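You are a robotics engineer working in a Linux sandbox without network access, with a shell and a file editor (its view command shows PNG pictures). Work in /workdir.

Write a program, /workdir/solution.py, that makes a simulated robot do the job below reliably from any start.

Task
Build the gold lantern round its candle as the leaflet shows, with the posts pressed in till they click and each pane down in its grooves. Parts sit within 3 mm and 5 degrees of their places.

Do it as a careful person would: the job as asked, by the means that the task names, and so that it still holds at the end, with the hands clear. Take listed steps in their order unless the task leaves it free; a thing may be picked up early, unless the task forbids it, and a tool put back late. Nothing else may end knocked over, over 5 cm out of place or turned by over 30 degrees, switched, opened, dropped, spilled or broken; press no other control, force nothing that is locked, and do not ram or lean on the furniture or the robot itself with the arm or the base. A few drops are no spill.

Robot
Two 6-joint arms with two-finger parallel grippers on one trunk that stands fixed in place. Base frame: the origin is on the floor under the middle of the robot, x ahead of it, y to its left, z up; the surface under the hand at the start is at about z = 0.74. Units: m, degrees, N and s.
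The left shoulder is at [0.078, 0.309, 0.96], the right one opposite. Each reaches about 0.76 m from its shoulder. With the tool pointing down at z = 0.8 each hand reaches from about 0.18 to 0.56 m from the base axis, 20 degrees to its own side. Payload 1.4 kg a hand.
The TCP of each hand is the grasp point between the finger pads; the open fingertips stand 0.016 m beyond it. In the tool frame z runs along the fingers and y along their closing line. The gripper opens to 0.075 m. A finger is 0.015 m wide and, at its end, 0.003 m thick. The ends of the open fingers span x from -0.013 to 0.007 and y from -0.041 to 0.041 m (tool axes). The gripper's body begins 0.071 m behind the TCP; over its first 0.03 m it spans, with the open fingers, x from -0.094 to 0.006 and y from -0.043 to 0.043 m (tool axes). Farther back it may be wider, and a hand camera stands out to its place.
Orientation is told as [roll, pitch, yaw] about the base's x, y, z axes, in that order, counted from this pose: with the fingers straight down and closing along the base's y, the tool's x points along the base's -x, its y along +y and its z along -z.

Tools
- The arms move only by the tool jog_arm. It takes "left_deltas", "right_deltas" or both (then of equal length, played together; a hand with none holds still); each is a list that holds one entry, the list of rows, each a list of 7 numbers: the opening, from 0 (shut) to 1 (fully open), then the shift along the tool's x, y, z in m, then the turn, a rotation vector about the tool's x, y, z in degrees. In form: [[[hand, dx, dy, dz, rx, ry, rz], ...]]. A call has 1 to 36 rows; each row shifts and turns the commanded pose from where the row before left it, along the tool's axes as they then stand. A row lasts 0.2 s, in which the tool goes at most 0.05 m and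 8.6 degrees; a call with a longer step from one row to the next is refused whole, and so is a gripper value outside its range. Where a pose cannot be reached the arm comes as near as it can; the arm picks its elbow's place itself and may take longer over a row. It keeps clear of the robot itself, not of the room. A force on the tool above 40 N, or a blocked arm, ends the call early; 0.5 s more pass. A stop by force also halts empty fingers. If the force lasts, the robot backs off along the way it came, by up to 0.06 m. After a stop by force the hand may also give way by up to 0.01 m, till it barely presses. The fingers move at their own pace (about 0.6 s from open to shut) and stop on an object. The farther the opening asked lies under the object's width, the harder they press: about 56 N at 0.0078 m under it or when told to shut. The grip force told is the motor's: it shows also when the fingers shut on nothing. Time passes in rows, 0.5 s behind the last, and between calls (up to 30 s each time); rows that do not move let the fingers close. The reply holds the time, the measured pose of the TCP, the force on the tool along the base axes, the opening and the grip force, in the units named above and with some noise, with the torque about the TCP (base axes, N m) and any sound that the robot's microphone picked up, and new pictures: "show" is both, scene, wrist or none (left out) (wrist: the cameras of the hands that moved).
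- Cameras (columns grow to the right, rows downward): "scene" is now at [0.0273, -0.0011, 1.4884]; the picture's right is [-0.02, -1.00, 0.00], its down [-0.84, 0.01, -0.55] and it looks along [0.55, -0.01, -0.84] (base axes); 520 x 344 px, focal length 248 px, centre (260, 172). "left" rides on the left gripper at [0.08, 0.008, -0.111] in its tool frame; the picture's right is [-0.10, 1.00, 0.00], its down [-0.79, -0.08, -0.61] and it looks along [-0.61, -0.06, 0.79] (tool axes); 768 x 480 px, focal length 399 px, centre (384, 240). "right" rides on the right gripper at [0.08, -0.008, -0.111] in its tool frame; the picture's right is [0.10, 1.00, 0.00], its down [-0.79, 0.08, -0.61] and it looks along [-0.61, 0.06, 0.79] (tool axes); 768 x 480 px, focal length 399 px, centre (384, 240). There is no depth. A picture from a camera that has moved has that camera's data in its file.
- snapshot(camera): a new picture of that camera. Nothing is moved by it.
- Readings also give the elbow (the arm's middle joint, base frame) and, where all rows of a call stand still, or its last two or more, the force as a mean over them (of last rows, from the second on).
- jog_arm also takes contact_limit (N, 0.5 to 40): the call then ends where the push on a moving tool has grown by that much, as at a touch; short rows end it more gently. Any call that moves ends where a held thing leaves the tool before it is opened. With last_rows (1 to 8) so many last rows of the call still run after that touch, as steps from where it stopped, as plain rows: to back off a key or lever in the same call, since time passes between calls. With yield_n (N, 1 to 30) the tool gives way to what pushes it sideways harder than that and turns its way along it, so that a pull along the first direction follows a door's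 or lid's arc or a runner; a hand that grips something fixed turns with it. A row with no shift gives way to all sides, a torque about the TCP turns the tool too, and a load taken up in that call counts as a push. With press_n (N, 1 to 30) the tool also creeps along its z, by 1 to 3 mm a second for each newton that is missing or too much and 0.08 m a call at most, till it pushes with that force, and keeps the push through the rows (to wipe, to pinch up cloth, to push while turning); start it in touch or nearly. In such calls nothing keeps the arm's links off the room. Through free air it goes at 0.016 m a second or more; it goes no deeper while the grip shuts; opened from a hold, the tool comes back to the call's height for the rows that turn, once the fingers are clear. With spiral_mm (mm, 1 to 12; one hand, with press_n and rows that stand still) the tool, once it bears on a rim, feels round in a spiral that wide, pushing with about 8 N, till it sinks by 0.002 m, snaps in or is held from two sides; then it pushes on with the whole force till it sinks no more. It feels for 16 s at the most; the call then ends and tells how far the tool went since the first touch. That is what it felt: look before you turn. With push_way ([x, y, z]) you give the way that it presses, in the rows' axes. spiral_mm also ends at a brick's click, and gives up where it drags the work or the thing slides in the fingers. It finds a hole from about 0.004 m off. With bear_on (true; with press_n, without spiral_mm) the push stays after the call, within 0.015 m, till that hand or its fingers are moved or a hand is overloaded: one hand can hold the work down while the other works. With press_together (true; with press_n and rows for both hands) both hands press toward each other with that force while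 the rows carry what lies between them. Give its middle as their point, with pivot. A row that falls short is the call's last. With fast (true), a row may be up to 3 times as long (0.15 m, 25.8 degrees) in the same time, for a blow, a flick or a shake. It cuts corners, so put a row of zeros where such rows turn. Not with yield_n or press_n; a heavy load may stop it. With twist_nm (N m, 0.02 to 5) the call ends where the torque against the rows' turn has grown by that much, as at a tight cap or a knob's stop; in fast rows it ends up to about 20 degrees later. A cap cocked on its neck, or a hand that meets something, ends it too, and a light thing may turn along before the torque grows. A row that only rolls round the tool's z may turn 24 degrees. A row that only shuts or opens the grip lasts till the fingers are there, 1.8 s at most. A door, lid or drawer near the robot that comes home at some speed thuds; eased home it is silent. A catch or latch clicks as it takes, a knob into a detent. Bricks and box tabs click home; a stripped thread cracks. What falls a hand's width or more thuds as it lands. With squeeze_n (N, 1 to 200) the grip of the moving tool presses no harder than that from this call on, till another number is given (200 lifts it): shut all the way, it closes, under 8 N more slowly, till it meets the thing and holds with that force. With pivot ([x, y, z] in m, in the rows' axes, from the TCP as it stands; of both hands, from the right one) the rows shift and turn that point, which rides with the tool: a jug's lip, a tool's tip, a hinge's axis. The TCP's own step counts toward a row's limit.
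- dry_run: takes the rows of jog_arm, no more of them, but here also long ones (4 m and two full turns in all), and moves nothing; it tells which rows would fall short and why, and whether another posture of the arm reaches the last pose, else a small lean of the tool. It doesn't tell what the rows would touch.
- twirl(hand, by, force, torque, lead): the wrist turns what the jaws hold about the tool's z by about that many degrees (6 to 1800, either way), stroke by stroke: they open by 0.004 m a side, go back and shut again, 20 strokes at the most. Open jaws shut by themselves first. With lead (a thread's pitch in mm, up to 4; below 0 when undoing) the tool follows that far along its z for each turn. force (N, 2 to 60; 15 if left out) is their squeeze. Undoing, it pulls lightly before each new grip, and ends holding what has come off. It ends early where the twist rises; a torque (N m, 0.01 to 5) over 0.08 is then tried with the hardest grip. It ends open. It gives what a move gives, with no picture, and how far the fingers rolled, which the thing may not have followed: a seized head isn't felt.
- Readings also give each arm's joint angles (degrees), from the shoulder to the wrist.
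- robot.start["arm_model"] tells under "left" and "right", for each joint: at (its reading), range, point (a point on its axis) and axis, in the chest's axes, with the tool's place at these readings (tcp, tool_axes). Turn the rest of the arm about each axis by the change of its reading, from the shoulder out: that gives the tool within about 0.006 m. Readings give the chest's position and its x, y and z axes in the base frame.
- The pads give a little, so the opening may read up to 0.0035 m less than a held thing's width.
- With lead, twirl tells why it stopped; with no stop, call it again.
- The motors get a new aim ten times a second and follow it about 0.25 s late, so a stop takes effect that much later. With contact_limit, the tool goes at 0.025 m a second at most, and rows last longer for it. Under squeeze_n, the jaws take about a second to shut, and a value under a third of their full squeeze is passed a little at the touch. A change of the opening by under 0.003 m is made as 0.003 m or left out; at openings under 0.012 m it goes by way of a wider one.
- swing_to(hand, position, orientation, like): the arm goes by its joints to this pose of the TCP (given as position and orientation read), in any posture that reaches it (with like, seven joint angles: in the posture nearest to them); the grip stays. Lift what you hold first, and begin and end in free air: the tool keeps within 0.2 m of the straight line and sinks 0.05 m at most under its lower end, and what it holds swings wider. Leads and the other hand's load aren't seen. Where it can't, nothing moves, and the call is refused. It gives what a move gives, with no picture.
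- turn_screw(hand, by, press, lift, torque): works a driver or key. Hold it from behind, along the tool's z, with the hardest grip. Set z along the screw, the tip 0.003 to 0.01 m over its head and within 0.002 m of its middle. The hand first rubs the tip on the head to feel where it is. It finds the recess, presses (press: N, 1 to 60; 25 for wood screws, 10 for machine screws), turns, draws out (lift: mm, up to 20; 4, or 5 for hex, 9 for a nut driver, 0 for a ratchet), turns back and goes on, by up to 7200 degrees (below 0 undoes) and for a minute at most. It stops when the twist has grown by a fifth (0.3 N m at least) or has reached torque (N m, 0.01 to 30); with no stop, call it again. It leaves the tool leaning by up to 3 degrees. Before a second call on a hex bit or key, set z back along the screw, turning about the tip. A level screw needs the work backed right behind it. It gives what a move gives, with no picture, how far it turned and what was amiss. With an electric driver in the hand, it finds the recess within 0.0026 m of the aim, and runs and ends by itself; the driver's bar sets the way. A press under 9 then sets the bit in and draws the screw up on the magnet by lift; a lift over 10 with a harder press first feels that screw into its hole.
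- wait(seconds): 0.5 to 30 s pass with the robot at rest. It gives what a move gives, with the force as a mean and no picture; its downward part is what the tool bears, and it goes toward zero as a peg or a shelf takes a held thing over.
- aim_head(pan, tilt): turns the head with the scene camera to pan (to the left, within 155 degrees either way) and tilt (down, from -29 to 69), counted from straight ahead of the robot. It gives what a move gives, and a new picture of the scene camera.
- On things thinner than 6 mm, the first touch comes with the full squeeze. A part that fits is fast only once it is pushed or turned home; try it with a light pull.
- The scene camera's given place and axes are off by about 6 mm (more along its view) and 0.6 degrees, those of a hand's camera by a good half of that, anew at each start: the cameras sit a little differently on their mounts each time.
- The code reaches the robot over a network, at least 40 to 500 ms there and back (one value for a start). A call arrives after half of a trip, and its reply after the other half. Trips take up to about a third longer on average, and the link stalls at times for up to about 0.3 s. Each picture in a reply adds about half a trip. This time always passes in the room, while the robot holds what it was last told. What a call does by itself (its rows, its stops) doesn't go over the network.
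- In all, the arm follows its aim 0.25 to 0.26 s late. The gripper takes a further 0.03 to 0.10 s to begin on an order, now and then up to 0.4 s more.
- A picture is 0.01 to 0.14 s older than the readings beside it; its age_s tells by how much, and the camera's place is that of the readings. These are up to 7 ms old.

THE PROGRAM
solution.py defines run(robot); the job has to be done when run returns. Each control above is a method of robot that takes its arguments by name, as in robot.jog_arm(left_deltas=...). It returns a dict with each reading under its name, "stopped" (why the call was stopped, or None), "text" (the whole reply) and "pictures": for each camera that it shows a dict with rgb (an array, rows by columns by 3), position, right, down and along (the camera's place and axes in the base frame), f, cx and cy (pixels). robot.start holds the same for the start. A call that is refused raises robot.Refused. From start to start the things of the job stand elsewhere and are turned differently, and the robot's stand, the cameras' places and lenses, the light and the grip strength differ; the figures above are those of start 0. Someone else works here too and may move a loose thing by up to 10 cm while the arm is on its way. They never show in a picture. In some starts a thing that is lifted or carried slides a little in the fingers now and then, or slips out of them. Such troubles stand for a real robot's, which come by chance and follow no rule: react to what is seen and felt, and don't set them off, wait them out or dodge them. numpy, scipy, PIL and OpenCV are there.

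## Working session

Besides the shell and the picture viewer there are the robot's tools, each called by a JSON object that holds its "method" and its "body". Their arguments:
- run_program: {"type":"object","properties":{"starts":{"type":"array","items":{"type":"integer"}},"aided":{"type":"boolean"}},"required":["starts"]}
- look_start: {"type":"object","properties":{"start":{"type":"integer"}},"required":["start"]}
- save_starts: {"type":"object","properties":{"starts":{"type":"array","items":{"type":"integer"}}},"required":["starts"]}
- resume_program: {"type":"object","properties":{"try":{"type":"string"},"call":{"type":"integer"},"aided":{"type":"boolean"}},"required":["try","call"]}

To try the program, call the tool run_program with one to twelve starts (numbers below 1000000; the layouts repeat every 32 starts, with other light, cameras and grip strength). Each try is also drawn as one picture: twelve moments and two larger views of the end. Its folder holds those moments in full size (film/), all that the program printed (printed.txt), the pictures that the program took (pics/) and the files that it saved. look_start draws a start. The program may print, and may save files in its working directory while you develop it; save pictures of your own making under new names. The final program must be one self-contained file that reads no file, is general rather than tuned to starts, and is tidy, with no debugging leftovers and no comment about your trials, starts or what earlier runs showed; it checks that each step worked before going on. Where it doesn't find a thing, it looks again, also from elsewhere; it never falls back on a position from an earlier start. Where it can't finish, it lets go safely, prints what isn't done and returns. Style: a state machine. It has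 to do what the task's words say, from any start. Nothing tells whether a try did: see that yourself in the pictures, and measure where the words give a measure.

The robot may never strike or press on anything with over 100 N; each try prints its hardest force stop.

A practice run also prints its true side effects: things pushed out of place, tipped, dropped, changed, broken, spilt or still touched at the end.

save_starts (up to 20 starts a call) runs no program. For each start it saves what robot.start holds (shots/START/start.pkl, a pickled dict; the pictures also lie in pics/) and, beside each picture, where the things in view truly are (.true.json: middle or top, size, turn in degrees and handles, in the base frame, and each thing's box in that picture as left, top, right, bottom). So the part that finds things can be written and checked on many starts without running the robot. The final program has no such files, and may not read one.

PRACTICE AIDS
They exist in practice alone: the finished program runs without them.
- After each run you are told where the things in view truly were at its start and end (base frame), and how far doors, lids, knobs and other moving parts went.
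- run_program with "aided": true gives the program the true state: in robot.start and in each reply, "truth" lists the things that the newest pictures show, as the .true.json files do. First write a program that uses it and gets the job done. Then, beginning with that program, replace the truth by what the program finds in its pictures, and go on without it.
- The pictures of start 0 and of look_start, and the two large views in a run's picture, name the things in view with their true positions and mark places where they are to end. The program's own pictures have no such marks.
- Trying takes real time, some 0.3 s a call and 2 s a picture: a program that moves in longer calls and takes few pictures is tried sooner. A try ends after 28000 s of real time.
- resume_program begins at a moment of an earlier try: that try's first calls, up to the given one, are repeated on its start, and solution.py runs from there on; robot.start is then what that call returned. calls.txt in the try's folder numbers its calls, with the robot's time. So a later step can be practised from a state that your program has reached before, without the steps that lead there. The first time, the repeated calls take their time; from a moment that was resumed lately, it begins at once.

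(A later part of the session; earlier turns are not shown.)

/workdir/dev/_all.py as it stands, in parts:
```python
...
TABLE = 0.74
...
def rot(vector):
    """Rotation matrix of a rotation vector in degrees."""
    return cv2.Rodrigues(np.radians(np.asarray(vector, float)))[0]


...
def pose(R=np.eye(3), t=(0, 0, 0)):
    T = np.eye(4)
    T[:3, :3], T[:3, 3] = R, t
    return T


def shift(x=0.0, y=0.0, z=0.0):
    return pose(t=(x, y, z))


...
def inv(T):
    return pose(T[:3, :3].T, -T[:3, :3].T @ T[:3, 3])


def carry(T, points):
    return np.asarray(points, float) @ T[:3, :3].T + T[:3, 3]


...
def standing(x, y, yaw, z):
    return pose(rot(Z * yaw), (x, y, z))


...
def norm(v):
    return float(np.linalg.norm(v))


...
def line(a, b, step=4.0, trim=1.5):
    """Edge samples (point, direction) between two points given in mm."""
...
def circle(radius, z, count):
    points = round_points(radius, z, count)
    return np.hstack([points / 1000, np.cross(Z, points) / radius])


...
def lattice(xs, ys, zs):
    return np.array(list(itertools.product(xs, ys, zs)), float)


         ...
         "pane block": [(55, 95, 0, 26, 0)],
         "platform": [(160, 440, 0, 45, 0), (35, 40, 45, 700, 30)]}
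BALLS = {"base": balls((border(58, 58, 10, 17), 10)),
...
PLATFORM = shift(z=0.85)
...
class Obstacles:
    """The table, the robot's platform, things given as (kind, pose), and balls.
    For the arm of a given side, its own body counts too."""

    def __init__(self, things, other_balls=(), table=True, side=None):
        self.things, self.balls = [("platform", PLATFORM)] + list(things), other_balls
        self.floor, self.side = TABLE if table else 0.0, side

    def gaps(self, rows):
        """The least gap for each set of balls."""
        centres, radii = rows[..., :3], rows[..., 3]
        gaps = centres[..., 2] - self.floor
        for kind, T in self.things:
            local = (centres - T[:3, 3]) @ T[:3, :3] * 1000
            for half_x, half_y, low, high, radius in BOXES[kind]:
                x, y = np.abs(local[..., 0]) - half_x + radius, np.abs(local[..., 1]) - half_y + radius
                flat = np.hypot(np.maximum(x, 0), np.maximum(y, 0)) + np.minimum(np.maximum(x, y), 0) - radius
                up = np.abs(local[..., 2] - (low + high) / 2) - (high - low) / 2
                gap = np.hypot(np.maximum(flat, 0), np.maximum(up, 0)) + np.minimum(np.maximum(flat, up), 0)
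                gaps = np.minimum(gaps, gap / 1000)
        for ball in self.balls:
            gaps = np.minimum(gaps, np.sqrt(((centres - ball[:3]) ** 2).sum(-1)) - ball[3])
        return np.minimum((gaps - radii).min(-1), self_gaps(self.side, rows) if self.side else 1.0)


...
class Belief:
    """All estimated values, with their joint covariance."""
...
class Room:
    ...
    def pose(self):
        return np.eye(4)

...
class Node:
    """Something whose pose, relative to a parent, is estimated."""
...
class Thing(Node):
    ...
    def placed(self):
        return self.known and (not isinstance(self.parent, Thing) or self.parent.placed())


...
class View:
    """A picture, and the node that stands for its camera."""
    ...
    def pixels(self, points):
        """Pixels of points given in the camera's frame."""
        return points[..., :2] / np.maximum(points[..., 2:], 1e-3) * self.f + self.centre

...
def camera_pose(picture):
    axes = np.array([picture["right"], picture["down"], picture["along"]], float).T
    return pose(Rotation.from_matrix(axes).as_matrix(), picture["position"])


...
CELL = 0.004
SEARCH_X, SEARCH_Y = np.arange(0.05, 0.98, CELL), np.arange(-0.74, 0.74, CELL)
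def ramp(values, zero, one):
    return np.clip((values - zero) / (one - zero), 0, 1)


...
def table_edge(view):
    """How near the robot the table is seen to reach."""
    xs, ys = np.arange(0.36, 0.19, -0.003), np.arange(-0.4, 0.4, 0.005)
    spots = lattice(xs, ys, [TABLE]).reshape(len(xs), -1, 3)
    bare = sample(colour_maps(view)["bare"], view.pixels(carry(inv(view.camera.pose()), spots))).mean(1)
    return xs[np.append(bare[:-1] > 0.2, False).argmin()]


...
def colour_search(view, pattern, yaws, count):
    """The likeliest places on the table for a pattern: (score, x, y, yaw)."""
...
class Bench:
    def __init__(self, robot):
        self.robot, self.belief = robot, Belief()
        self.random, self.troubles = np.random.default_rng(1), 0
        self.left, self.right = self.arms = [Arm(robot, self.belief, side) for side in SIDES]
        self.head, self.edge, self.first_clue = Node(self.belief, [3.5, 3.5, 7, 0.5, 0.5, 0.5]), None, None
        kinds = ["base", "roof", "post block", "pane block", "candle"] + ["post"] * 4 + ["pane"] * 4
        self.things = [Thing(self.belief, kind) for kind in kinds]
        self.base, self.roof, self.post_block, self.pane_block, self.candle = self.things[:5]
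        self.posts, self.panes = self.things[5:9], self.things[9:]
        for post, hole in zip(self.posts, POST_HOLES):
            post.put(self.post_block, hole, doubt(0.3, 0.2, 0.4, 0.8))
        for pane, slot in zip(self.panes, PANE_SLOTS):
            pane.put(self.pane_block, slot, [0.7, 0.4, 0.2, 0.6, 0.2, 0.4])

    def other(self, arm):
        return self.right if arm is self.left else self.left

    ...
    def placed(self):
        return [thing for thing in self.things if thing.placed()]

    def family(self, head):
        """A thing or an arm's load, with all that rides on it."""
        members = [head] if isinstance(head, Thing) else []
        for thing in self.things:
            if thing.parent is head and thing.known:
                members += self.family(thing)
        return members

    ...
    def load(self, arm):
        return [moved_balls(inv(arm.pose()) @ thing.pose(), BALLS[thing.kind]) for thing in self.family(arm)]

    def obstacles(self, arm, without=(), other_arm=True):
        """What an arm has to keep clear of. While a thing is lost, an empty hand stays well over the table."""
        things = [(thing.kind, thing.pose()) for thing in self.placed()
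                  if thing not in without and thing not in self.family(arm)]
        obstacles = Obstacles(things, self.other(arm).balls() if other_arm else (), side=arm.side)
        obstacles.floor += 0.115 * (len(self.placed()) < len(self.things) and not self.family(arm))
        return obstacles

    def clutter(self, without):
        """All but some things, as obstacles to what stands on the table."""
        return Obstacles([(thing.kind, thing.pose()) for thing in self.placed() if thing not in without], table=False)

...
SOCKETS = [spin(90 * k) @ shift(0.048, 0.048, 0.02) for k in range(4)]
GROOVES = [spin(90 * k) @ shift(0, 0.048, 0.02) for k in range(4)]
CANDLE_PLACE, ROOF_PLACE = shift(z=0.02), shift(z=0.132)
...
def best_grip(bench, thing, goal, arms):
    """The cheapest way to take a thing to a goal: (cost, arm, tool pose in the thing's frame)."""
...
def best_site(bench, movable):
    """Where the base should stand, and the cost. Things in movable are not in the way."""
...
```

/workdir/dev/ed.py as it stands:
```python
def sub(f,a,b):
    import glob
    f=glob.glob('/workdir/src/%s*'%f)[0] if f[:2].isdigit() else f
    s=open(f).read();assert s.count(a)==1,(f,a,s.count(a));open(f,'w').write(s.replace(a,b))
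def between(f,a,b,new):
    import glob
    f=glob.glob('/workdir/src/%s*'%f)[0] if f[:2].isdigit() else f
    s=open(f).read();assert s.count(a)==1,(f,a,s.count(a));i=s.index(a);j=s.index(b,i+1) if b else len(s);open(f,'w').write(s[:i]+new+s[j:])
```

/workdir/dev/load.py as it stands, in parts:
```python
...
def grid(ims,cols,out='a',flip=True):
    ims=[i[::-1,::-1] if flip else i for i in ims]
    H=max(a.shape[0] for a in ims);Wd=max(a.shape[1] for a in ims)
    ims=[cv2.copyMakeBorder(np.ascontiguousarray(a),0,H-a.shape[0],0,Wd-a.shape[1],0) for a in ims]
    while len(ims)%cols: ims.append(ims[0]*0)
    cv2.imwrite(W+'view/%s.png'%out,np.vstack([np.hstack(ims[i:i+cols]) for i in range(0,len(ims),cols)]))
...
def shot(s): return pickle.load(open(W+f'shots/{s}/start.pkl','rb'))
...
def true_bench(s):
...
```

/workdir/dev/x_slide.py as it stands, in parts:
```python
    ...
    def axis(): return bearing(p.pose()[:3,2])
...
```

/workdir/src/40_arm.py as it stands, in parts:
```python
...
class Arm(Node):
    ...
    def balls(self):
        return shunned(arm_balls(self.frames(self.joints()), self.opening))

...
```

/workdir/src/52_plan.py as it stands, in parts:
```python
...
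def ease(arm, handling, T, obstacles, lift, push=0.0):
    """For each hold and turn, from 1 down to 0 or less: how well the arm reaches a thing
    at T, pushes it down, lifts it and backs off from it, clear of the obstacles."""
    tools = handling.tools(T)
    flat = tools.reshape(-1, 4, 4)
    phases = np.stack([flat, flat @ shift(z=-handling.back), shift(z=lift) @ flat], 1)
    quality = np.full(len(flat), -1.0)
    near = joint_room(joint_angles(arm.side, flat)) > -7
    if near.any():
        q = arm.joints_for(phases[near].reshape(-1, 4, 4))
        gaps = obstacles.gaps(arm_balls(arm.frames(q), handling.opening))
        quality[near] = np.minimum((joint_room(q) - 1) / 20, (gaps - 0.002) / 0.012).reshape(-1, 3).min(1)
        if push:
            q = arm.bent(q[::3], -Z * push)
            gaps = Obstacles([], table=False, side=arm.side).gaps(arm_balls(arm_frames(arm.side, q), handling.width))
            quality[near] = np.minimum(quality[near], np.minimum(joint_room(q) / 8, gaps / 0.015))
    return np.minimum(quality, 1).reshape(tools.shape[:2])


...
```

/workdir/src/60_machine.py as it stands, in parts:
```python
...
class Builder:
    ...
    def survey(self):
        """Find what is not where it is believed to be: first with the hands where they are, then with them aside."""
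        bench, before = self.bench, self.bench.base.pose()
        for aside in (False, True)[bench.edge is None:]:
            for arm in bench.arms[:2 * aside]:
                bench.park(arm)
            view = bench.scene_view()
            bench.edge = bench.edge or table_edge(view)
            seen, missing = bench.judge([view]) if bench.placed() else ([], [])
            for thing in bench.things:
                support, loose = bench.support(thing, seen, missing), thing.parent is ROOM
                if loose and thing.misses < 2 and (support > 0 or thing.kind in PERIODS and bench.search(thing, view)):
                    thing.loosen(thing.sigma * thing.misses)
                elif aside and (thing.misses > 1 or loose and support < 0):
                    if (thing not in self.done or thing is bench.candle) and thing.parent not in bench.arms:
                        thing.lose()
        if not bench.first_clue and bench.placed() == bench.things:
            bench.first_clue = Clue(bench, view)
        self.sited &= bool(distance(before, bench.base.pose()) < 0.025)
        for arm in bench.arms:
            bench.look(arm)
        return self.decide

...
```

View /workdir/view/a.png

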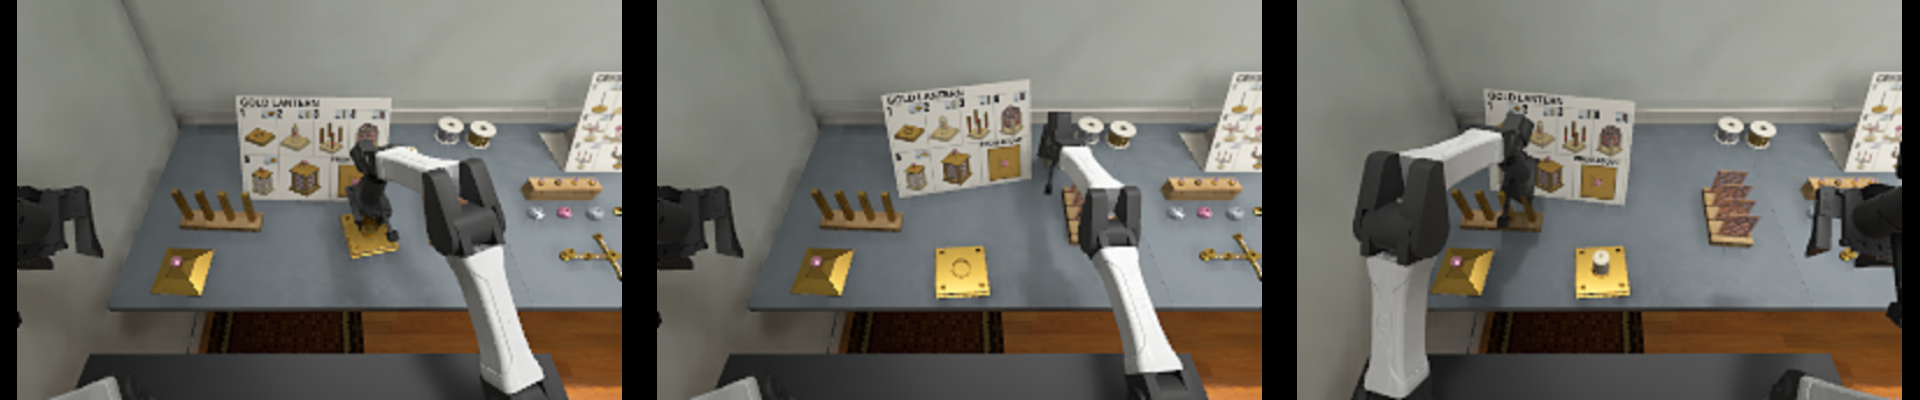

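```bash
cd /workdir; cat dev/load.py; cat src/32*; cat src/20* | head -80; python - <<'EOF'
import json,glob
for s in range(32):
    seen={}
    for f in glob.glob('shots/%d/pics/*.true.json'%s):
        d=json.load(open(f));d=d if isinstance(d,list) else d.get('things',d)
        for t in d: seen[t['name']]=t
    l=seen.get('lantern leaflet');c=seen.get('lantern candle')
    print(s,l and (l['centre'],l.get('yaw'),l.get('size')),c and c['centre'])
print(l);print(sorted(seen))
EOF
```

```text
import glob,pickle,sys,os,time
W='/workdir/'
def source(upto=99): return ''.join(open(f).read() for f in sorted(glob.glob(W+'src/*.py')) if int(os.path.basename(f)[:2])<=upto)
open(W+'dev/_all.py','w').write(source())
from _all import *
np.set_printoptions(precision=2,suppress=True,linewidth=170)
def grid(ims,cols,out='a',flip=True):
    ims=[i[::-1,::-1] if flip else i for i in ims]
    H=max(a.shape[0] for a in ims);Wd=max(a.shape[1] for a in ims)
    ims=[cv2.copyMakeBorder(np.ascontiguousarray(a),0,H-a.shape[0],0,Wd-a.shape[1],0) for a in ims]
    while len(ims)%cols: ims.append(ims[0]*0)
    cv2.imwrite(W+'view/%s.png'%out,np.vstack([np.hstack(ims[i:i+cols]) for i in range(0,len(ims),cols)]))
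def rpy2R(o): return Rotation.from_euler('xyz',o,degrees=True).as_matrix()@np.diag([-1.,1,-1])
import json
NAMES={'lantern base':'base','lantern roof':'roof','lantern candle':'candle','lantern post':'post','trellis pane':'pane','post block':'post block','slotted block':'pane block'}
def truth_things(items):
    out=[]
    for t in items:
        if t['name'] in NAMES:
            k=NAMES[t['name']];z=t['foot_top_z'][0]+(.013 if k=='post' else 0)
            T=standing(*t['centre'][:2],t['yaw'],z)
            if not any(k==a and norm(T[:3,3]-b[:3,3])<.005 for a,b in out): out.append((k,T))
    return out
_LAY={}
def layout(start):
    s=start%32
    if s not in _LAY:
        items=sum([json.load(open(f))['things'] for f in glob.glob(W+f'shots/{s}/pics/*.true.json')],[])
        _LAY[s]=truth_things(items)
    return _LAY[s]

def shot(s): return pickle.load(open(W+f'shots/{s}/start.pkl','rb'))
class Fake:
    def __init__(s,d): s.start=d
    def snapshot(s,camera): return s.start
def true_bench(s):
    B=Bench(Fake(shot(s)));L=layout(s);tr=dict(L)
    for k,blk,z in(('post','post block',0),('pane','pane block',0)):
        P=[T for kk,T in L if kk==k]
        if blk not in tr: tr[blk]=standing(*np.mean([T[:2,3] for T in P],0),yaw_of(P[0]),.74)
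    for th in B.things[:5]: th.put(ROOM,tr[th.kind],np.zeros(6))
    B.edge=table_edge(View(shot(s)['pictures']['scene'],Node(Belief(),np.zeros(6),camera_pose(shot(s)['pictures']['scene']))))
    return B
# --------------------------------------------------------------------------
# Searching the whole table for a thing by its colours
# --------------------------------------------------------------------------
CELL = 0.004
SEARCH_X, SEARCH_Y = np.arange(0.05, 0.98, CELL), np.arange(-0.74, 0.74, CELL)


def ramp(values, zero, one):
    return np.clip((values - zero) / (one - zero), 0, 1)


def colour_maps(view):
    """How gold, wooden, pink or cream each pixel is, judged against the table."""
    spots = np.array([(x, y, TABLE) for x in np.arange(0.26, 0.62, 0.01) for y in np.arange(-0.4, 0.4, 0.01)])
    pixels = view.pixels(carry(inv(view.camera.pose()), spots))
    pixels = pixels[view.inside(pixels)]
    tints = sample(view.tints, pixels[None])[0] if len(pixels) > 50 else view.tints[::9, ::9].reshape(-1, 3)
    tints = tints[tints[:, 2] >= np.percentile(tints[:, 2], 90) - 0.9]
    table = np.median(tints[tints[:, 0] <= np.median(tints[:, 0])], 0)
    warm, rosy, light = cv2.split(view.tints - table)
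    gold = ramp(rosy, -0.15, -0.3) * ramp(warm, 0.35, 0.6)
    pink = ramp(rosy, 0.0, 0.08) * ramp(warm, 0.12, 0.28)
    wood = ramp(warm, 0.28, 0.42) * (1 - gold) * (1 - pink)
    cream = ramp(light, 0.15, 0.4) * ramp(warm, 0.08, 0.16) * ramp(warm, 0.5, 0.35)
    bare = ramp(np.abs(warm), 0.25, 0.15) * ramp(light, -0.9, -0.6)
    wax = ramp(light, -0.4, 0.0) * ramp(warm, 0.08, 0.16) * ramp(warm, 0.5, 0.35) * (1 - pink)
    return {"gold": gold, "pink": pink, "wood": wood, "cream": cream, "wax": wax, "trellis": np.maximum(pink, gold / 2),
            "tinted": ramp(warm, 0.15, 0.35), "bare": bare}


def table_edge(view):
    """How near the robot the table is seen to reach."""
    xs, ys = np.arange(0.36, 0.19, -0.003), np.arange(-0.4, 0.4, 0.005)
    spots = lattice(xs, ys, [TABLE]).reshape(len(xs), -1, 3)
    bare = sample(colour_maps(view)["bare"], view.pixels(carry(inv(view.camera.pose()), spots))).mean(1)
    return xs[np.append(bare[:-1] > 0.2, False).argmin()]


def colour_pattern(kind):
    """Groups of points (mm) on and round a thing, each with a colour and a
    weight, which is negative where that colour should not be."""
    ball = lattice((-6, 6), (-6, 6), (58,))
    if kind == "base":
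        return [("gold", 0.5, border(56, 56, 20, 28)), ("gold", 0.5, lattice((-30, 0, 30), (-30, 0, 30), (20,))),
                ("gold", -0.7, border(78, 78, 10, 30)), ("pink", -1.0, ball)]
    if kind == "roof":
        return [("gold", 0.6, border(54, 54, 12, 27)), ("pink", 0.4, ball), ("gold", -0.7, border(74, 74, 5, 30))]
    if kind == "candle":
        return [("cream", 1.0, np.vstack([round_points(11, z, 6) for z in (40, 60)])),
                ("cream", -1.0, round_points(45, 40, 16))]
    if kind == "post":
        return [("gold", 1.0, lattice((0,), (0,), range(0, 121, 12))),
                ("gold", -0.9, lattice((-20, 20), (-20, 20), range(0, 121, 24)))]
    if kind == "pane":
        return [("pink", 1.0, lattice((-30, -10, 10, 30), (0,), range(12, 110, 19))),
                ("tinted", -0.7, lattice((-55, 55), (0,), range(0, 121, 24))),
                ("tinted", -0.3, lattice((-30, 0, 30), (0,), (-12, 130)))]
    half_x, half_y, height = {"post block": (115, 28, 20), "pane block": (55, 95, 26)}[kind]
    return [("tinted", 0.5, border(half_x - 8, half_y - 8, height, 25)),
            ("wood", 0.5, border(half_x - 8, half_y - 8, height, 25)),
            ("wood", -0.7, border(half_x + 12, half_y + 12, height / 2, 25))]


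def colour_search(view, pattern, yaws, count):
    """The likeliest places on the table for a pattern: (score, x, y, yaw)."""
    maps, back, layers = colour_maps(view), inv(view.camera.pose()), {}
    grid = np.stack(np.meshgrid(SEARCH_X, SEARCH_Y, [TABLE], indexing="ij"), -1)[:, :, 0]
    pad = int(0.15 / CELL)
    rows, columns = len(SEARCH_X) - 2 * pad, len(SEARCH_Y) - 2 * pad
    scores = np.zeros((len(yaws), rows, columns), np.float32)
    for colour, weight, points in pattern:
        for point in points:
            key = colour, round(point[2] / 5) * 0.005
            if key not in layers:
                pixels = view.pixels(carry(back, grid + Z * key[1]))
                layers[key] = (sample(maps[colour], pixels) * view.inside(pixels)).astype(np.float32)
            for score, yaw in zip(scores, yaws):
                i, j = np.clip(np.rint((rot(Z * yaw) @ point)[:2] / 1000 / CELL).astype(int), -pad, pad) + pad
                score += layers[key][i:i + rows, j:j + columns] * (weight / len(points))
    found = []
    for _ in range(count):
        k, i, j = np.unravel_index(scores.argmax(), scores.shape)
        found.append((float(scores[k, i, j]), SEARCH_X[i + pad], SEARCH_Y[j + pad], yaws[k]))
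        scores[:, max(i - 10, 0):i + 11, max(j - 10, 0):j + 11] = -1
    return found


# --------------------------------------------------------------------------
# Shapes: convex solids that hide things, and edges that show in pictures
# --------------------------------------------------------------------------
def hull(points):
    """A convex solid, as the planes round some points given in mm."""
    planes = ConvexHull(np.asarray(points, float) / 1000).equations
    return planes[np.unique(planes.round(4), axis=0, return_index=True)[1]]


def corners(half_x, half_y, z, x=0.0, y=0.0):
    return [(x + a * half_x, y + b * half_y, z) for a, b in ((-1, -1), (1, -1), (1, 1), (-1, 1))]


def block(half_x, half_y, low, high, x=0.0, y=0.0):
    return hull(corners(half_x, half_y, low, x, y) + corners(half_x, half_y, high, x, y))


def round_points(radius, z, count):
    angles = np.linspace(0, 2 * np.pi, count, endpoint=False)
    return np.stack([radius * np.cos(angles), radius * np.sin(angles), np.full(count, float(z))], 1)


def cylinder(radius, low, high):
    return hull(np.vstack([round_points(radius, z, 16) for z in (low, high)]))


def line(a, b, step=4.0, trim=1.5):
    """Edge samples (point, direction) between two points given in mm."""
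    a, b = np.asarray(a, float), np.asarray(b, float)
    length, way = norm(b - a), unit(b - a)
    trim = min(trim, length / 4)
    places = np.linspace(trim, length - trim, max(2, int(round(length / step))))
    return np.hstack([(a + way * places[:, None]) / 1000, np.tile(way, (len(places), 1))])


def outline(points, step=4.0):
    return np.vstack([line(a, b, step) for a, b in zip(points, list(points[1:]) + [points[0]])])


def box_edges(half_x, half_y, low, high, step):
    bottom, top = corners(half_x, half_y, low), corners(half_x, half_y, high)
    return [outline(bottom, step), outline(top, step)] + [line(a, b, step) for a, b in zip(bottom, top)]


def circle(radius, z, count):
    points = round_points(radius, z, count)
    return np.hstack([points / 1000, np.cross(Z, points) / radius])


def turned(edges, degrees):
    R = rot(Z * degrees)
    return np.hstack([edges[:, :3] @ R.T, edges[:, 3:] @ R.T])


def fourfold(edges):
    return np.vstack([turned(edges, 90 * k) for k in range(4)])


def flanks(radius, low, high, eye, step=3.0):
    """The two lines along which the eye sees an upright cylinder end."""
    spread = np.degrees(np.arccos(min(1.0, radius / 1000 / norm(eye[:2]))))
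    feet = [heading(bearing(eye) + side * spread) * radius for side in (-1, 1)]
    return np.vstack([line(foot + Z * low, foot + Z * high, step) for foot in feet])


class Shape:
    """extra(eye) gives the edges that depend on the viewpoint. A warm shape
    is redder than whatever is usually behind it. Of a faint one, only the
    outline is sure to show."""

    def __init__(self, solids, edges=(), extra=None, warm=False, faint=False):
        self.solids, self.extra, self.warm, self.faint = list(solids), extra, warm, faint
        self.edges = np.vstack(list(edges)) if len(edges) else np.zeros((0, 6))

    def edges_from(self, eye):
        return self.edges if self.extra is None else np.vstack([self.edges, self.extra(eye)])


0 None [0.47, 0.077, 0.78]
1 None [0.606, 0.085, 0.78]
2 None [0.434, -0.213, 0.78]
3 None [0.355, 0.156, 0.78]
4 None [0.648, -0.352, 0.78]
5 None [0.383, -0.137, 0.78]
6 None [0.444, -0.173, 0.78]
7 None [0.442, 0.015, 0.78]
8 None [0.278, -0.224, 0.78]
9 ([0.712, 0.017, 0.873], -92.0, [0.42, 0.193, 0.265]) [0.772, -0.295, 0.78]
10 ([0.69, -0.043, 0.873], -99.0, [0.42, 0.193, 0.265]) [0.467, -0.117, 0.78]
11 ([0.653, 0.032, 0.873], -89.0, [0.42, 0.193, 0.265]) [0.218, 0.044, 0.78]
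12 ([0.641, 0.05, 0.873], -74.0, [0.42, 0.193, 0.265]) [0.228, -0.136, 0.78]
13 None [0.51, -0.165, 0.78]
14 None [0.529, 0.029, 0.78]
15 None [0.272, -0.213, 0.78]
16 ([0.727, -0.002, 0.873], -94.0, [0.42, 0.193, 0.265]) [0.518, -0.061, 0.78]
17 None [0.507, 0.149, 0.78]
18 None [0.529, -0.142, 0.78]
19 None [0.343, -0.092, 0.78]
20 None [0.364, -0.25, 0.78]
21 None [0.263, -0.151, 0.78]
22 None [0.297, 0.013, 0.78]
23 ([0.789, -0.135, 0.873], -87.0, [0.42, 0.193, 0.265]) [0.513, 0.045, 0.78]
24 None [0.308, -0.152, 0.78]
25 None [0.49, -0.052, 0.78]
26 None [0.502, -0.11, 0.78]
27 ([0.696, -0.082, 0.873], -75.0, [0.42, 0.193, 0.265]) [0.388, -0.141, 0.78]
28 None [0.43, -0.133, 0.78]
29 ([0.651, -0.009, 0.873], -86.0, [0.42, 0.193, 0.265]) [0.298, -0.171, 0.78]
30 None [0.341, -0.287, 0.78]
31 None [0.547, -0.141, 0.78]
None
['lantern base', 'lantern candle', 'lantern post', 'lantern roof', 'post block', 'slotted block', 'trellis pane']
```

```bash
cd /workdir/dev; cat > lf.py <<'EOF'
from load import *
LEAN=27
def face(x,up): return (x,up*np.sin(np.radians(LEAN)),up*np.cos(np.radians(LEAN)))
ims=[]
for s in (9,10,11,12,16,23,27,29):
    items=sum([json.load(open(f))['things'] for f in glob.glob(W+f'shots/{s}/pics/*.true.json')],[])
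    l=[t for t in items if t['name']=='lantern leaflet'][0]
    p=shot(s)['pictures']['scene'];v=View(p,Node(Belief(),np.zeros(6),camera_pose(p)))
    T=standing(*l['centre'][:2],l['yaw'],.74)@shift(y=-.0965)
    px=v.pixels(carry(inv(v.camera.pose())@T,np.array([face(-210,0),face(210,0),face(210,297),face(-210,297)])/1000))
    im=cv2.resize(p['rgb'][...,::-1],None,fx=2,fy=2)
    for q in px: cv2.circle(im,tuple(np.rint(q*2+.5).astype(int)),3,(0,0,255),1)
    c=np.rint(px.mean(0)*2).astype(int);ims.append(im[max(c[1]-130,0):c[1]+130,max(c[0]-190,0):c[0]+190])
grid(ims,4,flip=False);print(l)
EOF
python lf.py
```

```text
{'name': 'lantern leaflet', 'centre': [0.651, -0.009, 0.873], 'size': [0.42, 0.193, 0.265], 'yaw': -86.0, 'tilt': 0, 'foot_top_z': [0.74, 1.005], 'box': [203, 85, 313, 164]}
```

View /workdir/view/a.png

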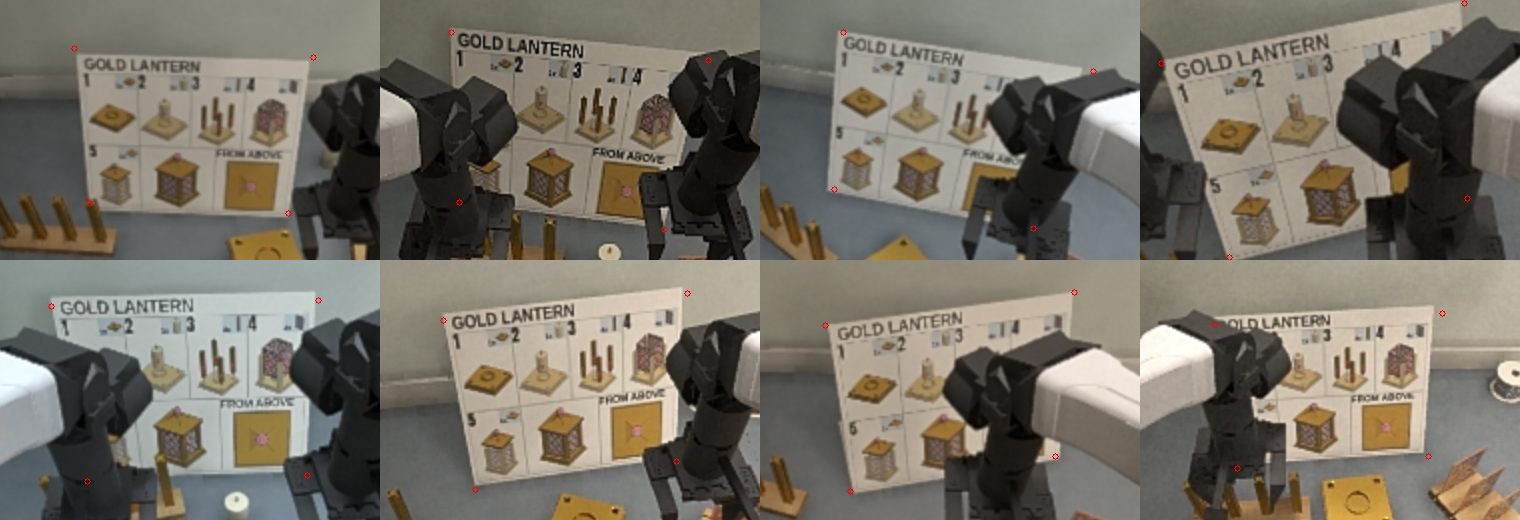

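```bash
cd /workdir/dev; cat > e1.py <<'EOF'
from ed import *
sub('32','''    return {"gold": gold, "pink": pink, "wood": wood, "cream": cream, "wax": wax, "trellis": np.maximum(pink, gold / 2),
            "tinted": ramp(warm, 0.15, 0.35), "bare": bare}''','''    paper = ramp(light, 0.1, 0.7) * ramp(warm, 0.5, 0.3)
    return {"gold": gold, "pink": pink, "wood": wood, "cream": cream, "wax": wax, "bare": bare, "paper": paper,
            "trellis": np.maximum(pink, gold / 2), "tinted": ramp(warm, 0.15, 0.35)}''')
sub('32','"""How gold, wooden, pink or cream each pixel is, judged against the table."""','"""How much each pixel has the colour of each material, judged against the table."""')
sub('32','''    pad = int(0.15 / CELL)
''','''    reach = max(np.linalg.norm(points[:, :2], axis=1).max() for _, _, points in pattern) / 1000
    pad = int(np.clip(reach, 0.15, 0.24) / CELL)
''')
s=open('/workdir/src/32_search.py').read().rstrip('\n')+'''


def find_leaflet(view):
    """The pose of the leaflet's board, in a list that is empty if it does not show."""
    def rim(half_width, low):
        points = np.vstack([lattice(range(-200, 201, 25), [0], [low]),
                            lattice((-half_width, half_width), [0], range(20, 280, 25))])
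        return carry(LEANING, points)

    picture = carry(LEANING, lattice((115, 140, 165), [0], (30, 55, 80)))
    pattern = [("paper", 1.0, rim(202, 8)), ("paper", -1.0, rim(224, -14)), ("gold", 0.3, picture)]
    return [standing(x, y, yaw, TABLE) @ LEANING
            for score, x, y, yaw in colour_search(view, pattern, np.arange(-120, -59, 3), 1) if score > 0.3]


'''
open('/workdir/src/32_search.py','w').write(s)
sub('32','np.arange(-0.74, 0.74, CELL)\n','np.arange(-0.74, 0.74, CELL)\nLEANING = pose(rot(-X * 27))\n')
EOF
python e1.py; cat > lf.py <<'EOF'
from load import *
import _all
ims=[];done={}
for d in sorted(glob.glob(W+'runs/0[12][0-9]_start*')+glob.glob(W+'runs/033*'),reverse=True):
    s=int(d.split('start')[1]);P=sorted(glob.glob(d+'/pics/*scene.png'),key=lambda s:int(s.split('/')[-1].split('_')[0]))
    P=[p for p in P if 3<=int(p.split('/')[-1].split('_')[0])<12]
    if s in done or not P: continue
    done[s]=P[-1]
cs=_all.colour_search
def spy(*a):
    r=cs(*a);spy.r=r;return r
_all.colour_search=spy
for s,f in sorted(done.items()):
    j=json.load(open(f[:-4]+'.json'));
    if len(ims)==0: print(j)
    p=dict(j,rgb=cv2.imread(f)[...,::-1].copy());v=View(p,Node(Belief(),np.zeros(6),camera_pose(p)))
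    t=time.time();L=find_leaflet(v);print(s,np.array(spy.r[0]),'%.1f'%(time.time()-t),end=' | ')
    im=p['rgb'][...,::-1].copy()
    for T in L:
        px=v.pixels(carry(inv(v.camera.pose())@T,np.array([(-210,0,0),(210,0,0),(210,0,297),(-210,0,297)])/1000))
        cv2.polylines(im,[np.rint(px*8).astype(np.int32)],True,(0,0,255),1,cv2.LINE_AA,3)
    im=im[40:190,150:370].copy();cv2.putText(im,str(s),(2,12),0,.45,(0,255,255));ims.append(im)
grid(ims,7,flip=False)
EOF
python lf.py
```

```text
{'position': [0.0326, -0.0, 1.4947], 'right': [0.0, -1.0, 0.0], 'down': [-0.7894, 0.0, -0.6139], 'along': [0.6139, 0.0, -0.7894], 'f': 248.2, 'cx': 260.0, 'cy': 172.0, 'age_s': 0.019}
0 [  0.6    0.74   0.01 -87.  ] 0.1 | 1 [  0.58   0.72   0.01 -90.  ] 0.1 | 2 [  0.7    0.71  -0.06 -90.  ] 0.1 | 3 [  0.67   0.63   0.08 -90.  ] 0.1 | 4 [  0.4    0.74  -0.01 -84.  ] 0.1 | 5 [   0.32    0.41    0.16 -102.  ] 0.1 | 6 [  0.72   0.62  -0.01 -90.  ] 0.1 | 7 [  0.67   0.66  -0.12 -93.  ] 0.1 | 8 [  0.8    0.56  -0.06 -90.  ] 0.1 | 9 [  0.58   0.61   0.02 -93.  ] 0.1 | 10 [  0.67   0.6   -0.02 -99.  ] 0.1 | 11 [  0.64   0.56   0.05 -90.  ] 0.1 | 12 [  0.71   0.54   0.03 -75.  ] 0.1 | 13 [  0.7    0.62  -0.07 -93.  ] 0.1 | 14 [  0.61   0.66  -0.   -93.  ] 0.1 | 16 [  0.55   0.65   0.02 -96.  ] 0.1 | 17 [  0.61   0.66   0.11 -75.  ] 0.1 | 21 [  0.61   0.64   0.09 -93.  ] 0.1 | 26 [  0.63   0.65  -0.02 -93.  ] 0.1 | 28 [  0.63   0.61   0.07 -90.  ] 0.1 | 30 [   0.7     0.58    0.05 -102.  ] 0.1 | 34 [  0.66   0.72  -0.06 -87.  ] 0.1 | 37 [  0.42   0.74  -0.06 -81.  ] 0.1 | 41 [  0.64   0.62   0.02 -93.  ] 0.1 | 43 [  0.69   0.56   0.04 -90.  ] 0.1 | 44 [  0.71   0.55   0.04 -75.  ] 0.1 | 46 [  0.59   0.66  -0.01 -93.  ] 0.1 | 48 [  0.6    0.64   0.   -96.  ] 0.1 | 62 [  0.68   0.56   0.06 -99.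  ] 0.1 | 
```

View /workdir/view/a.png

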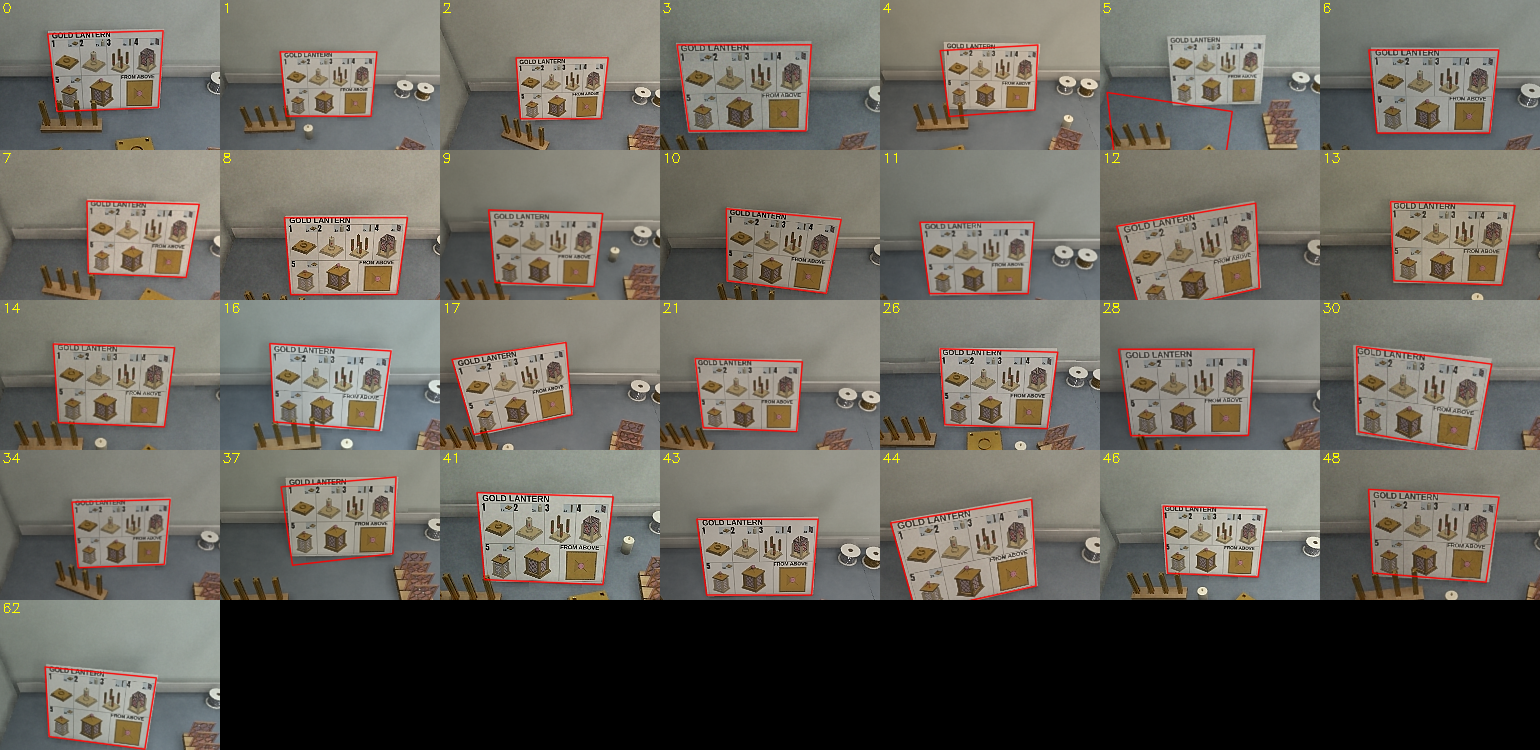

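```bash
cd /workdir/dev; cat > e1.py <<'EOF'
from ed import *
sub('32','SEARCH_X, SEARCH_Y = np.arange(0.05, 0.98, CELL), np.arange(-0.74, 0.74, CELL)','SEARCH_X, SEARCH_Y = np.arange(0.2, 0.83, CELL), np.arange(-0.59, 0.59, CELL)')
between('32','    grid = np.stack(np.meshgrid(SEARCH_X','    scores = np.zeros','''    pad = int(max(np.linalg.norm(points[:, :2], axis=1).max() for _, _, points in pattern) / 1000 / CELL) + 1
    rows, columns = len(SEARCH_X), len(SEARCH_Y)
    xs, ys = (line[0] + CELL * np.arange(-pad, len(line) + pad) for line in (SEARCH_X, SEARCH_Y))
    grid = np.stack(np.meshgrid(xs, ys, [TABLE], indexing="ij"), -1)[:, :, 0]
''')
sub('32','i, j = np.clip(np.rint((rot(Z * yaw) @ point)[:2] / 1000 / CELL).astype(int), -pad, pad) + pad','i, j = np.rint((rot(Z * yaw) @ point)[:2] / 1000 / CELL).astype(int) + pad')
sub('32','SEARCH_X[i + pad], SEARCH_Y[j + pad]','SEARCH_X[i], SEARCH_Y[j]')
sub('32','xs, ys = (line[0] + CELL * np.arange(-pad, len(line) + pad) for line in','xs, ys = (axis[0] + CELL * np.arange(-pad, len(axis) + pad) for axis in')
sub('32','if score > 0.3]','if score > 0.45]')
sub('32','''"""The pose of the leaflet's board, in a list that is empty if it does not show."""''','''"""The leaflet as an obstacle, in a list that is empty if it does not show."""''')
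sub('32','return [standing(x, y, yaw, TABLE) @ LEANING\n','return [("leaflet", standing(x, y, yaw, TABLE) @ LEANING @ shift(y=0.025))\n')
sub('26','''         "platform":''','''         "leaflet": [(218, 31, 0, 302, 0)],
         "platform":''')
sub('48','''        self.head, self.edge, self.first_clue = Node(self.belief, [3.5, 3.5, 7, 0.5, 0.5, 0.5]), None, None
''','''        self.head = Node(self.belief, [3.5, 3.5, 7, 0.5, 0.5, 0.5])
        self.edge, self.first_clue, self.leaflet = None, None, []
''')
between('48','        things = [(thing.kind, thing.pose()) for thing in self.placed()\n','        obstacles.floor +=','''        things = self.clutter([*without, *self.family(arm)]).things
        obstacles = Obstacles(things, self.other(arm).balls() if other_arm else (), side=arm.side)
''')
sub('48','''        return Obstacles([(thing.kind, thing.pose()) for thing in self.placed() if thing not in without], table=False)''','''        things = [(thing.kind, thing.pose()) for thing in self.placed() if thing not in without]
        return Obstacles(things + self.leaflet + [("platform", PLATFORM)], table=False)''')
sub('26','self.things, self.balls = [("platform", PLATFORM)] + list(things), other_balls','self.things, self.balls = things, other_balls')
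sub('26','''"""The table, the robot's platform, things given as (kind, pose), and balls.
    For the arm of a given side, its own body counts too."""''','''"""The table, things given as (kind, pose), and balls. For the arm of a given side, its own body counts too."""''')
sub('52','Obstacles([], table=False, side=arm.side)','Obstacles([("platform", PLATFORM)], table=False, side=arm.side)')
sub('60','''            bench.edge = bench.edge or table_edge(view)
''','''            bench.edge = bench.edge or table_edge(view)
            bench.leaflet = aside and find_leaflet(view) or bench.leaflet
''')
EOF
python e1.py; sed -i 's/for T in L:/for _,T in L:\n        T=T@shift(y=-.025)/' lf.py; python lf.py; grep -n "Obstacles(" ../src/*; grep -n "clutter(" ../src/*; ls *.py
```

```text
{'position': [0.0326, -0.0, 1.4947], 'right': [0.0, -1.0, 0.0], 'down': [-0.7894, 0.0, -0.6139], 'along': [0.6139, 0.0, -0.7894], 'f': 248.2, 'cx': 260.0, 'cy': 172.0, 'age_s': 0.019}
0 [  0.61   0.74   0.01 -90.  ] 0.2 | 1 [  0.58   0.72   0.01 -90.  ] 0.2 | 2 [  0.69   0.71  -0.06 -90.  ] 0.2 | 3 [  0.67   0.62   0.08 -90.  ] 0.2 | 4 [  0.58   0.77   0.   -93.  ] 0.2 | 5 [  0.56   0.8   -0.03 -90.  ] 0.2 | 6 [  0.7    0.62  -0.01 -90.  ] 0.2 | 7 [  0.67   0.66  -0.12 -93.  ] 0.2 | 8 [  0.81   0.56  -0.05 -90.  ] 0.2 | 9 [  0.59   0.61   0.02 -93.  ] 0.2 | 10 [  0.68   0.6   -0.02 -99.  ] 0.2 | 11 [  0.64   0.56   0.05 -90.  ] 0.2 | 12 [  0.73   0.54   0.03 -75.  ] 0.2 | 13 [  0.69   0.62  -0.07 -93.  ] 0.2 | 14 [  0.61   0.66  -0.   -93.  ] 0.2 | 16 [  0.55   0.65   0.01 -96.  ] 0.2 | 17 [  0.61   0.66   0.11 -75.  ] 0.2 | 21 [  0.61   0.64   0.09 -93.  ] 0.2 | 26 [  0.63   0.65  -0.03 -93.  ] 0.2 | 28 [  0.62   0.61   0.07 -90.  ] 0.2 | 30 [  0.69   0.57   0.05 -99.  ] 0.2 | 34 [  0.66   0.72  -0.05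 -90.  ] 0.2 | 37 [  0.58   0.76  -0.04 -90.  ] 0.2 | 41 [  0.64   0.62   0.02 -93.  ] 0.2 | 43 [  0.68   0.56   0.05 -90.  ] 0.2 | 44 [  0.71   0.55   0.04 -75.  ] 0.2 | 46 [  0.6    0.66  -0.01 -93.  ] 0.2 | 48 [  0.59   0.64   0.   -96.  ] 0.2 | 62 [  0.67   0.56   0.06 -99.  ] 0.2 | ../src/48_bench.py:56:        obstacles = Obstacles(things, self.other(arm).balls() if other_arm else (), side=arm.side)
../src/48_bench.py:63:        return Obstacles(things + self.leaflet + [("platform", PLATFORM)], table=False)
../src/52_plan.py:78:            gaps = Obstacles([("platform", PLATFORM)], table=False, side=arm.side).gaps(arm_balls(arm_frames(arm.side, q), handling.width))
../src/48_bench.py:55:        things = self.clutter([*without, *self.family(arm)]).things
../src/48_bench.py:60:    def clutter(self, without):
../src/48_bench.py:187:            if score > 0.45 and self.clutter(family).gaps(moved_balls(T, BALLS[thing.kind])) > -0.012:
../src/52_plan.py:177:    gaps = bench.clutter(movable).gaps(moved_balls(sites, BALLS["base"]))
../src/52_plan.py:204:    home, start, others = block.local, block.pose(), bench.clutter(bench.family(block))
../src/52_plan.py:223:    others, now, options = bench.clutter([thing]), thing.local, [(np.inf, None, None, None)]
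../src/57_flat.py:49:        gaps = bench.clutter([pane]).gaps(moved_balls(faces @ inv(FACE), BALLS["pane"]))
../src/57_flat.py:76:            if cost < np.inf and bench.on_table(rows + [0.02, 0, 0, 0]) and bench.clutter([pane]).gaps(rows) > 0.005:
../src/58_hunt.py:59:    middle, random, others = shift(z=BODIES[thing.kind][1]), bench.random, bench.clutter([thing])
_all.py
a1.py
c1.py
c2.py
c3.py
cal_roof.py
cams.py
crop.py
e.py
e1.py
e2.py
ed.py
ends.py
exp1.py
exp2.py
exp3.py
exp4.py
exp5.py
exp6.py
f1.py
h1.py
hv.py
hv2.py
hv3.py
kin.py
kin0.py
kin_.py
lf.py
lib0.py
lib1.py
load.py
mont.py
p1.py
p2.py
p3.py
p4.py
plot.py
q.py
r1.py
r2.py
r3.py
r4.py
rj.py
s1.py
s2.py
s3.py
show.py
survey.py
survey2.py
t1.py
t2.py
t3.py
t4.py
t5.py
t6.py
t7.py
t8.py
t9.py
tail.py
v.py
vis0.py
x1.py
x2.py
x3.py
x4.py
x5.py
x_corner.py
x_drop.py
x_lib.py
x_res.py
x_slide.py
x_tip.py
z.py
zoom.py
```

```bash
cd /workdir/dev; cat > p5.py <<'EOF'
from load import *
import _all
cs=_all.colour_search
def spy(*a):
    r=cs(*a);spy.r=r;return [(1,*r[0][1:])]
_all.colour_search=spy
for s in map(int,sys.argv[1:]) if len(sys.argv)>1 else range(32):
    B=true_bench(s);p=shot(s)['pictures']['scene']
    L=find_leaflet(View(p,Node(Belief(),np.zeros(6),camera_pose(p))));out=[]
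    for B.leaflet in ([],L):
        c,site=best_site(B,[B.base,B.candle]);b0=B.base.local
        cb=best_grip(B,B.base,site,B.arms)[0];B.base.local=site
        out.append([c,cb,best_grip(B,B.candle,site@CANDLE_PLACE,B.arms)[0]]+[max(best_grip(B,p,site@k[0],B.arms)[0] for p in P) for P,k in((B.posts,SOCKETS),(B.panes,GROOVES))]);B.base.local=b0
    print(s,np.array(spy.r[0]),np.array(out[0]),np.array(out[1])-out[0],flush=True)
EOF
python p5.py 2>&1 | grep -v Warn | grep -v print
```

```text
0 [  0.64   0.74   0.02 -90.  ] [0.77 0.   0.   0.37 0.09] [0. 0. 0. 0. 0.]
1 [  0.6    0.72   0.01 -90.  ] [0.58 0.   0.27 0.27 0.07] [0. 0. 0. 0. 0.]
2 [  0.7    0.71  -0.05 -90.  ] [0.63 0.   0.   0.07  inf] [ 0.  0.  0.  0. nan]
3 [  0.59   0.63   0.08 -90.  ] [0.37 0.   0.   0.05 0.21] [0. 0. 0. 0. 0.]
4 [  0.57   0.77   0.   -93.  ] [0.68 0.   0.29 0.37 0.07] [0. 0. 0. 0. 0.]
5 [  0.32   0.42   0.13 -90.  ] [1.51 0.   0.   0.05  inf] [2.19  inf 0.    inf  nan]
6 [  0.52   0.62  -0.01 -93.  ] [0.19 0.   0.   0.05 0.05] [0. 0. 0. 0. 0.]
7 [  0.48   0.67  -0.11 -90.  ] [0.18 0.   0.   0.05 0.02] [0. 0. 0. 0. 0.]
8 [  0.8    0.56  -0.06 -90.  ] [1.15 0.   0.   0.07 0.04] [0. 0. 0. 0. 0.]
9 [  0.66   0.61   0.02 -93.  ] [1.05 0.   1.53 0.05  inf] [ 0.  0.  0.  0. nan]
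10 [  0.46   0.6   -0.02 -99.  ] [0.18 0.   0.   0.05 0.02] [0. 0. 0. 0. 0.]
11 [  0.38   0.27   0.13 -66.  ] [0.66 0.   0.32 0.03 0.23] [inf inf inf inf inf]
12 [  0.4    0.54   0.03 -75.  ] [0.24 0.   0.27 0.03 0.03] [0. 0. 0. 0. 0.]
13 [  0.67   0.62  -0.07 -93.  ] [0.75 0.   0.   0.03 0.  ] [0. 0. 0. 0. 0.]
14 [  0.66   0.66  -0.   -93.  ] [0.24 0.   0.01 0.05 0.02] [0. 0. 0. 0. 0.]
15 [  0.59   0.68  -0.03 -87.  ] [0.18 0.   0.   0.05 0.02] [0. 0. 0. 0. 0.]
16 [   0.46    0.66    0.01 -102.  ] [2.03 0.   0.   0.07 1.82] [0. 0. 0. 0. 0.]
17 [  0.59   0.66   0.11 -75.  ] [0.94 0.   0.   0.05 0.78] [0. 0. 0. 0. 0.]
18 [  0.62   0.65  -0.23 -87.  ] [1.44 0.   0.   0.17 0.21] [0. 0. 0. 0. 0.]
19 [  0.51   0.69  -0.16 -84.  ] [0.48 0.   0.   0.17 0.07] [0. 0. 0. 0. 0.]
20 [  0.67   0.64  -0.19 -96.  ] [0.46 0.   0.   0.17 0.11] [0. 0. 0. 0. 0.]
21 [  0.62   0.64   0.09 -90.  ] [0.72 0.   0.   0.05 0.56] [0. 0. 0. 0. 0.]
22 [  0.66   0.65  -0.02 -90.  ] [0.34 0.   0.   0.05 0.1 ] [0. 0. 0. 0. 0.]
23 [  0.73   0.7   -0.14 -87.  ] [0.18 0.13 0.   0.05 0.  ] [0. 0. 0. 0. 0.]
24 [  0.71   0.67  -0.06 -87.  ] [0.25 0.   0.   0.05 0.08] [0. 0. 0. 0. 0.]
25 [  0.65   0.73   0.1  -87.  ] [0.37 0.   0.   0.05 0.13] [0. 0. 0. 0. 0.]
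26 [  0.65   0.66  -0.02 -93.  ] [0.98 0.27 0.   0.05 0.49] [0. 0. 0. 0. 0.]
27 [  0.35   0.32   0.15 -78.  ] [0.18 0.   0.   0.05 0.02] [inf inf inf inf inf]
28 [  0.61   0.6    0.07 -90.  ] [0.86 0.   0.   0.05 0.29] [0. 0. 0. 0. 0.]
29 [  0.53   0.57  -0.   -87.  ] [0.49 0.   0.   0.03 0.  ] [0. 0. 0. 0. 0.]
30 [   0.65    0.58    0.05 -102.  ] [1.12 0.   0.   0.03  inf] [ 0.  0.  0.  0. nan]
31 [  0.53   0.68  -0.1  -90.  ] [0.18 0.   0.   0.05 0.02] [0. 0. 0. 0. 0.]
```

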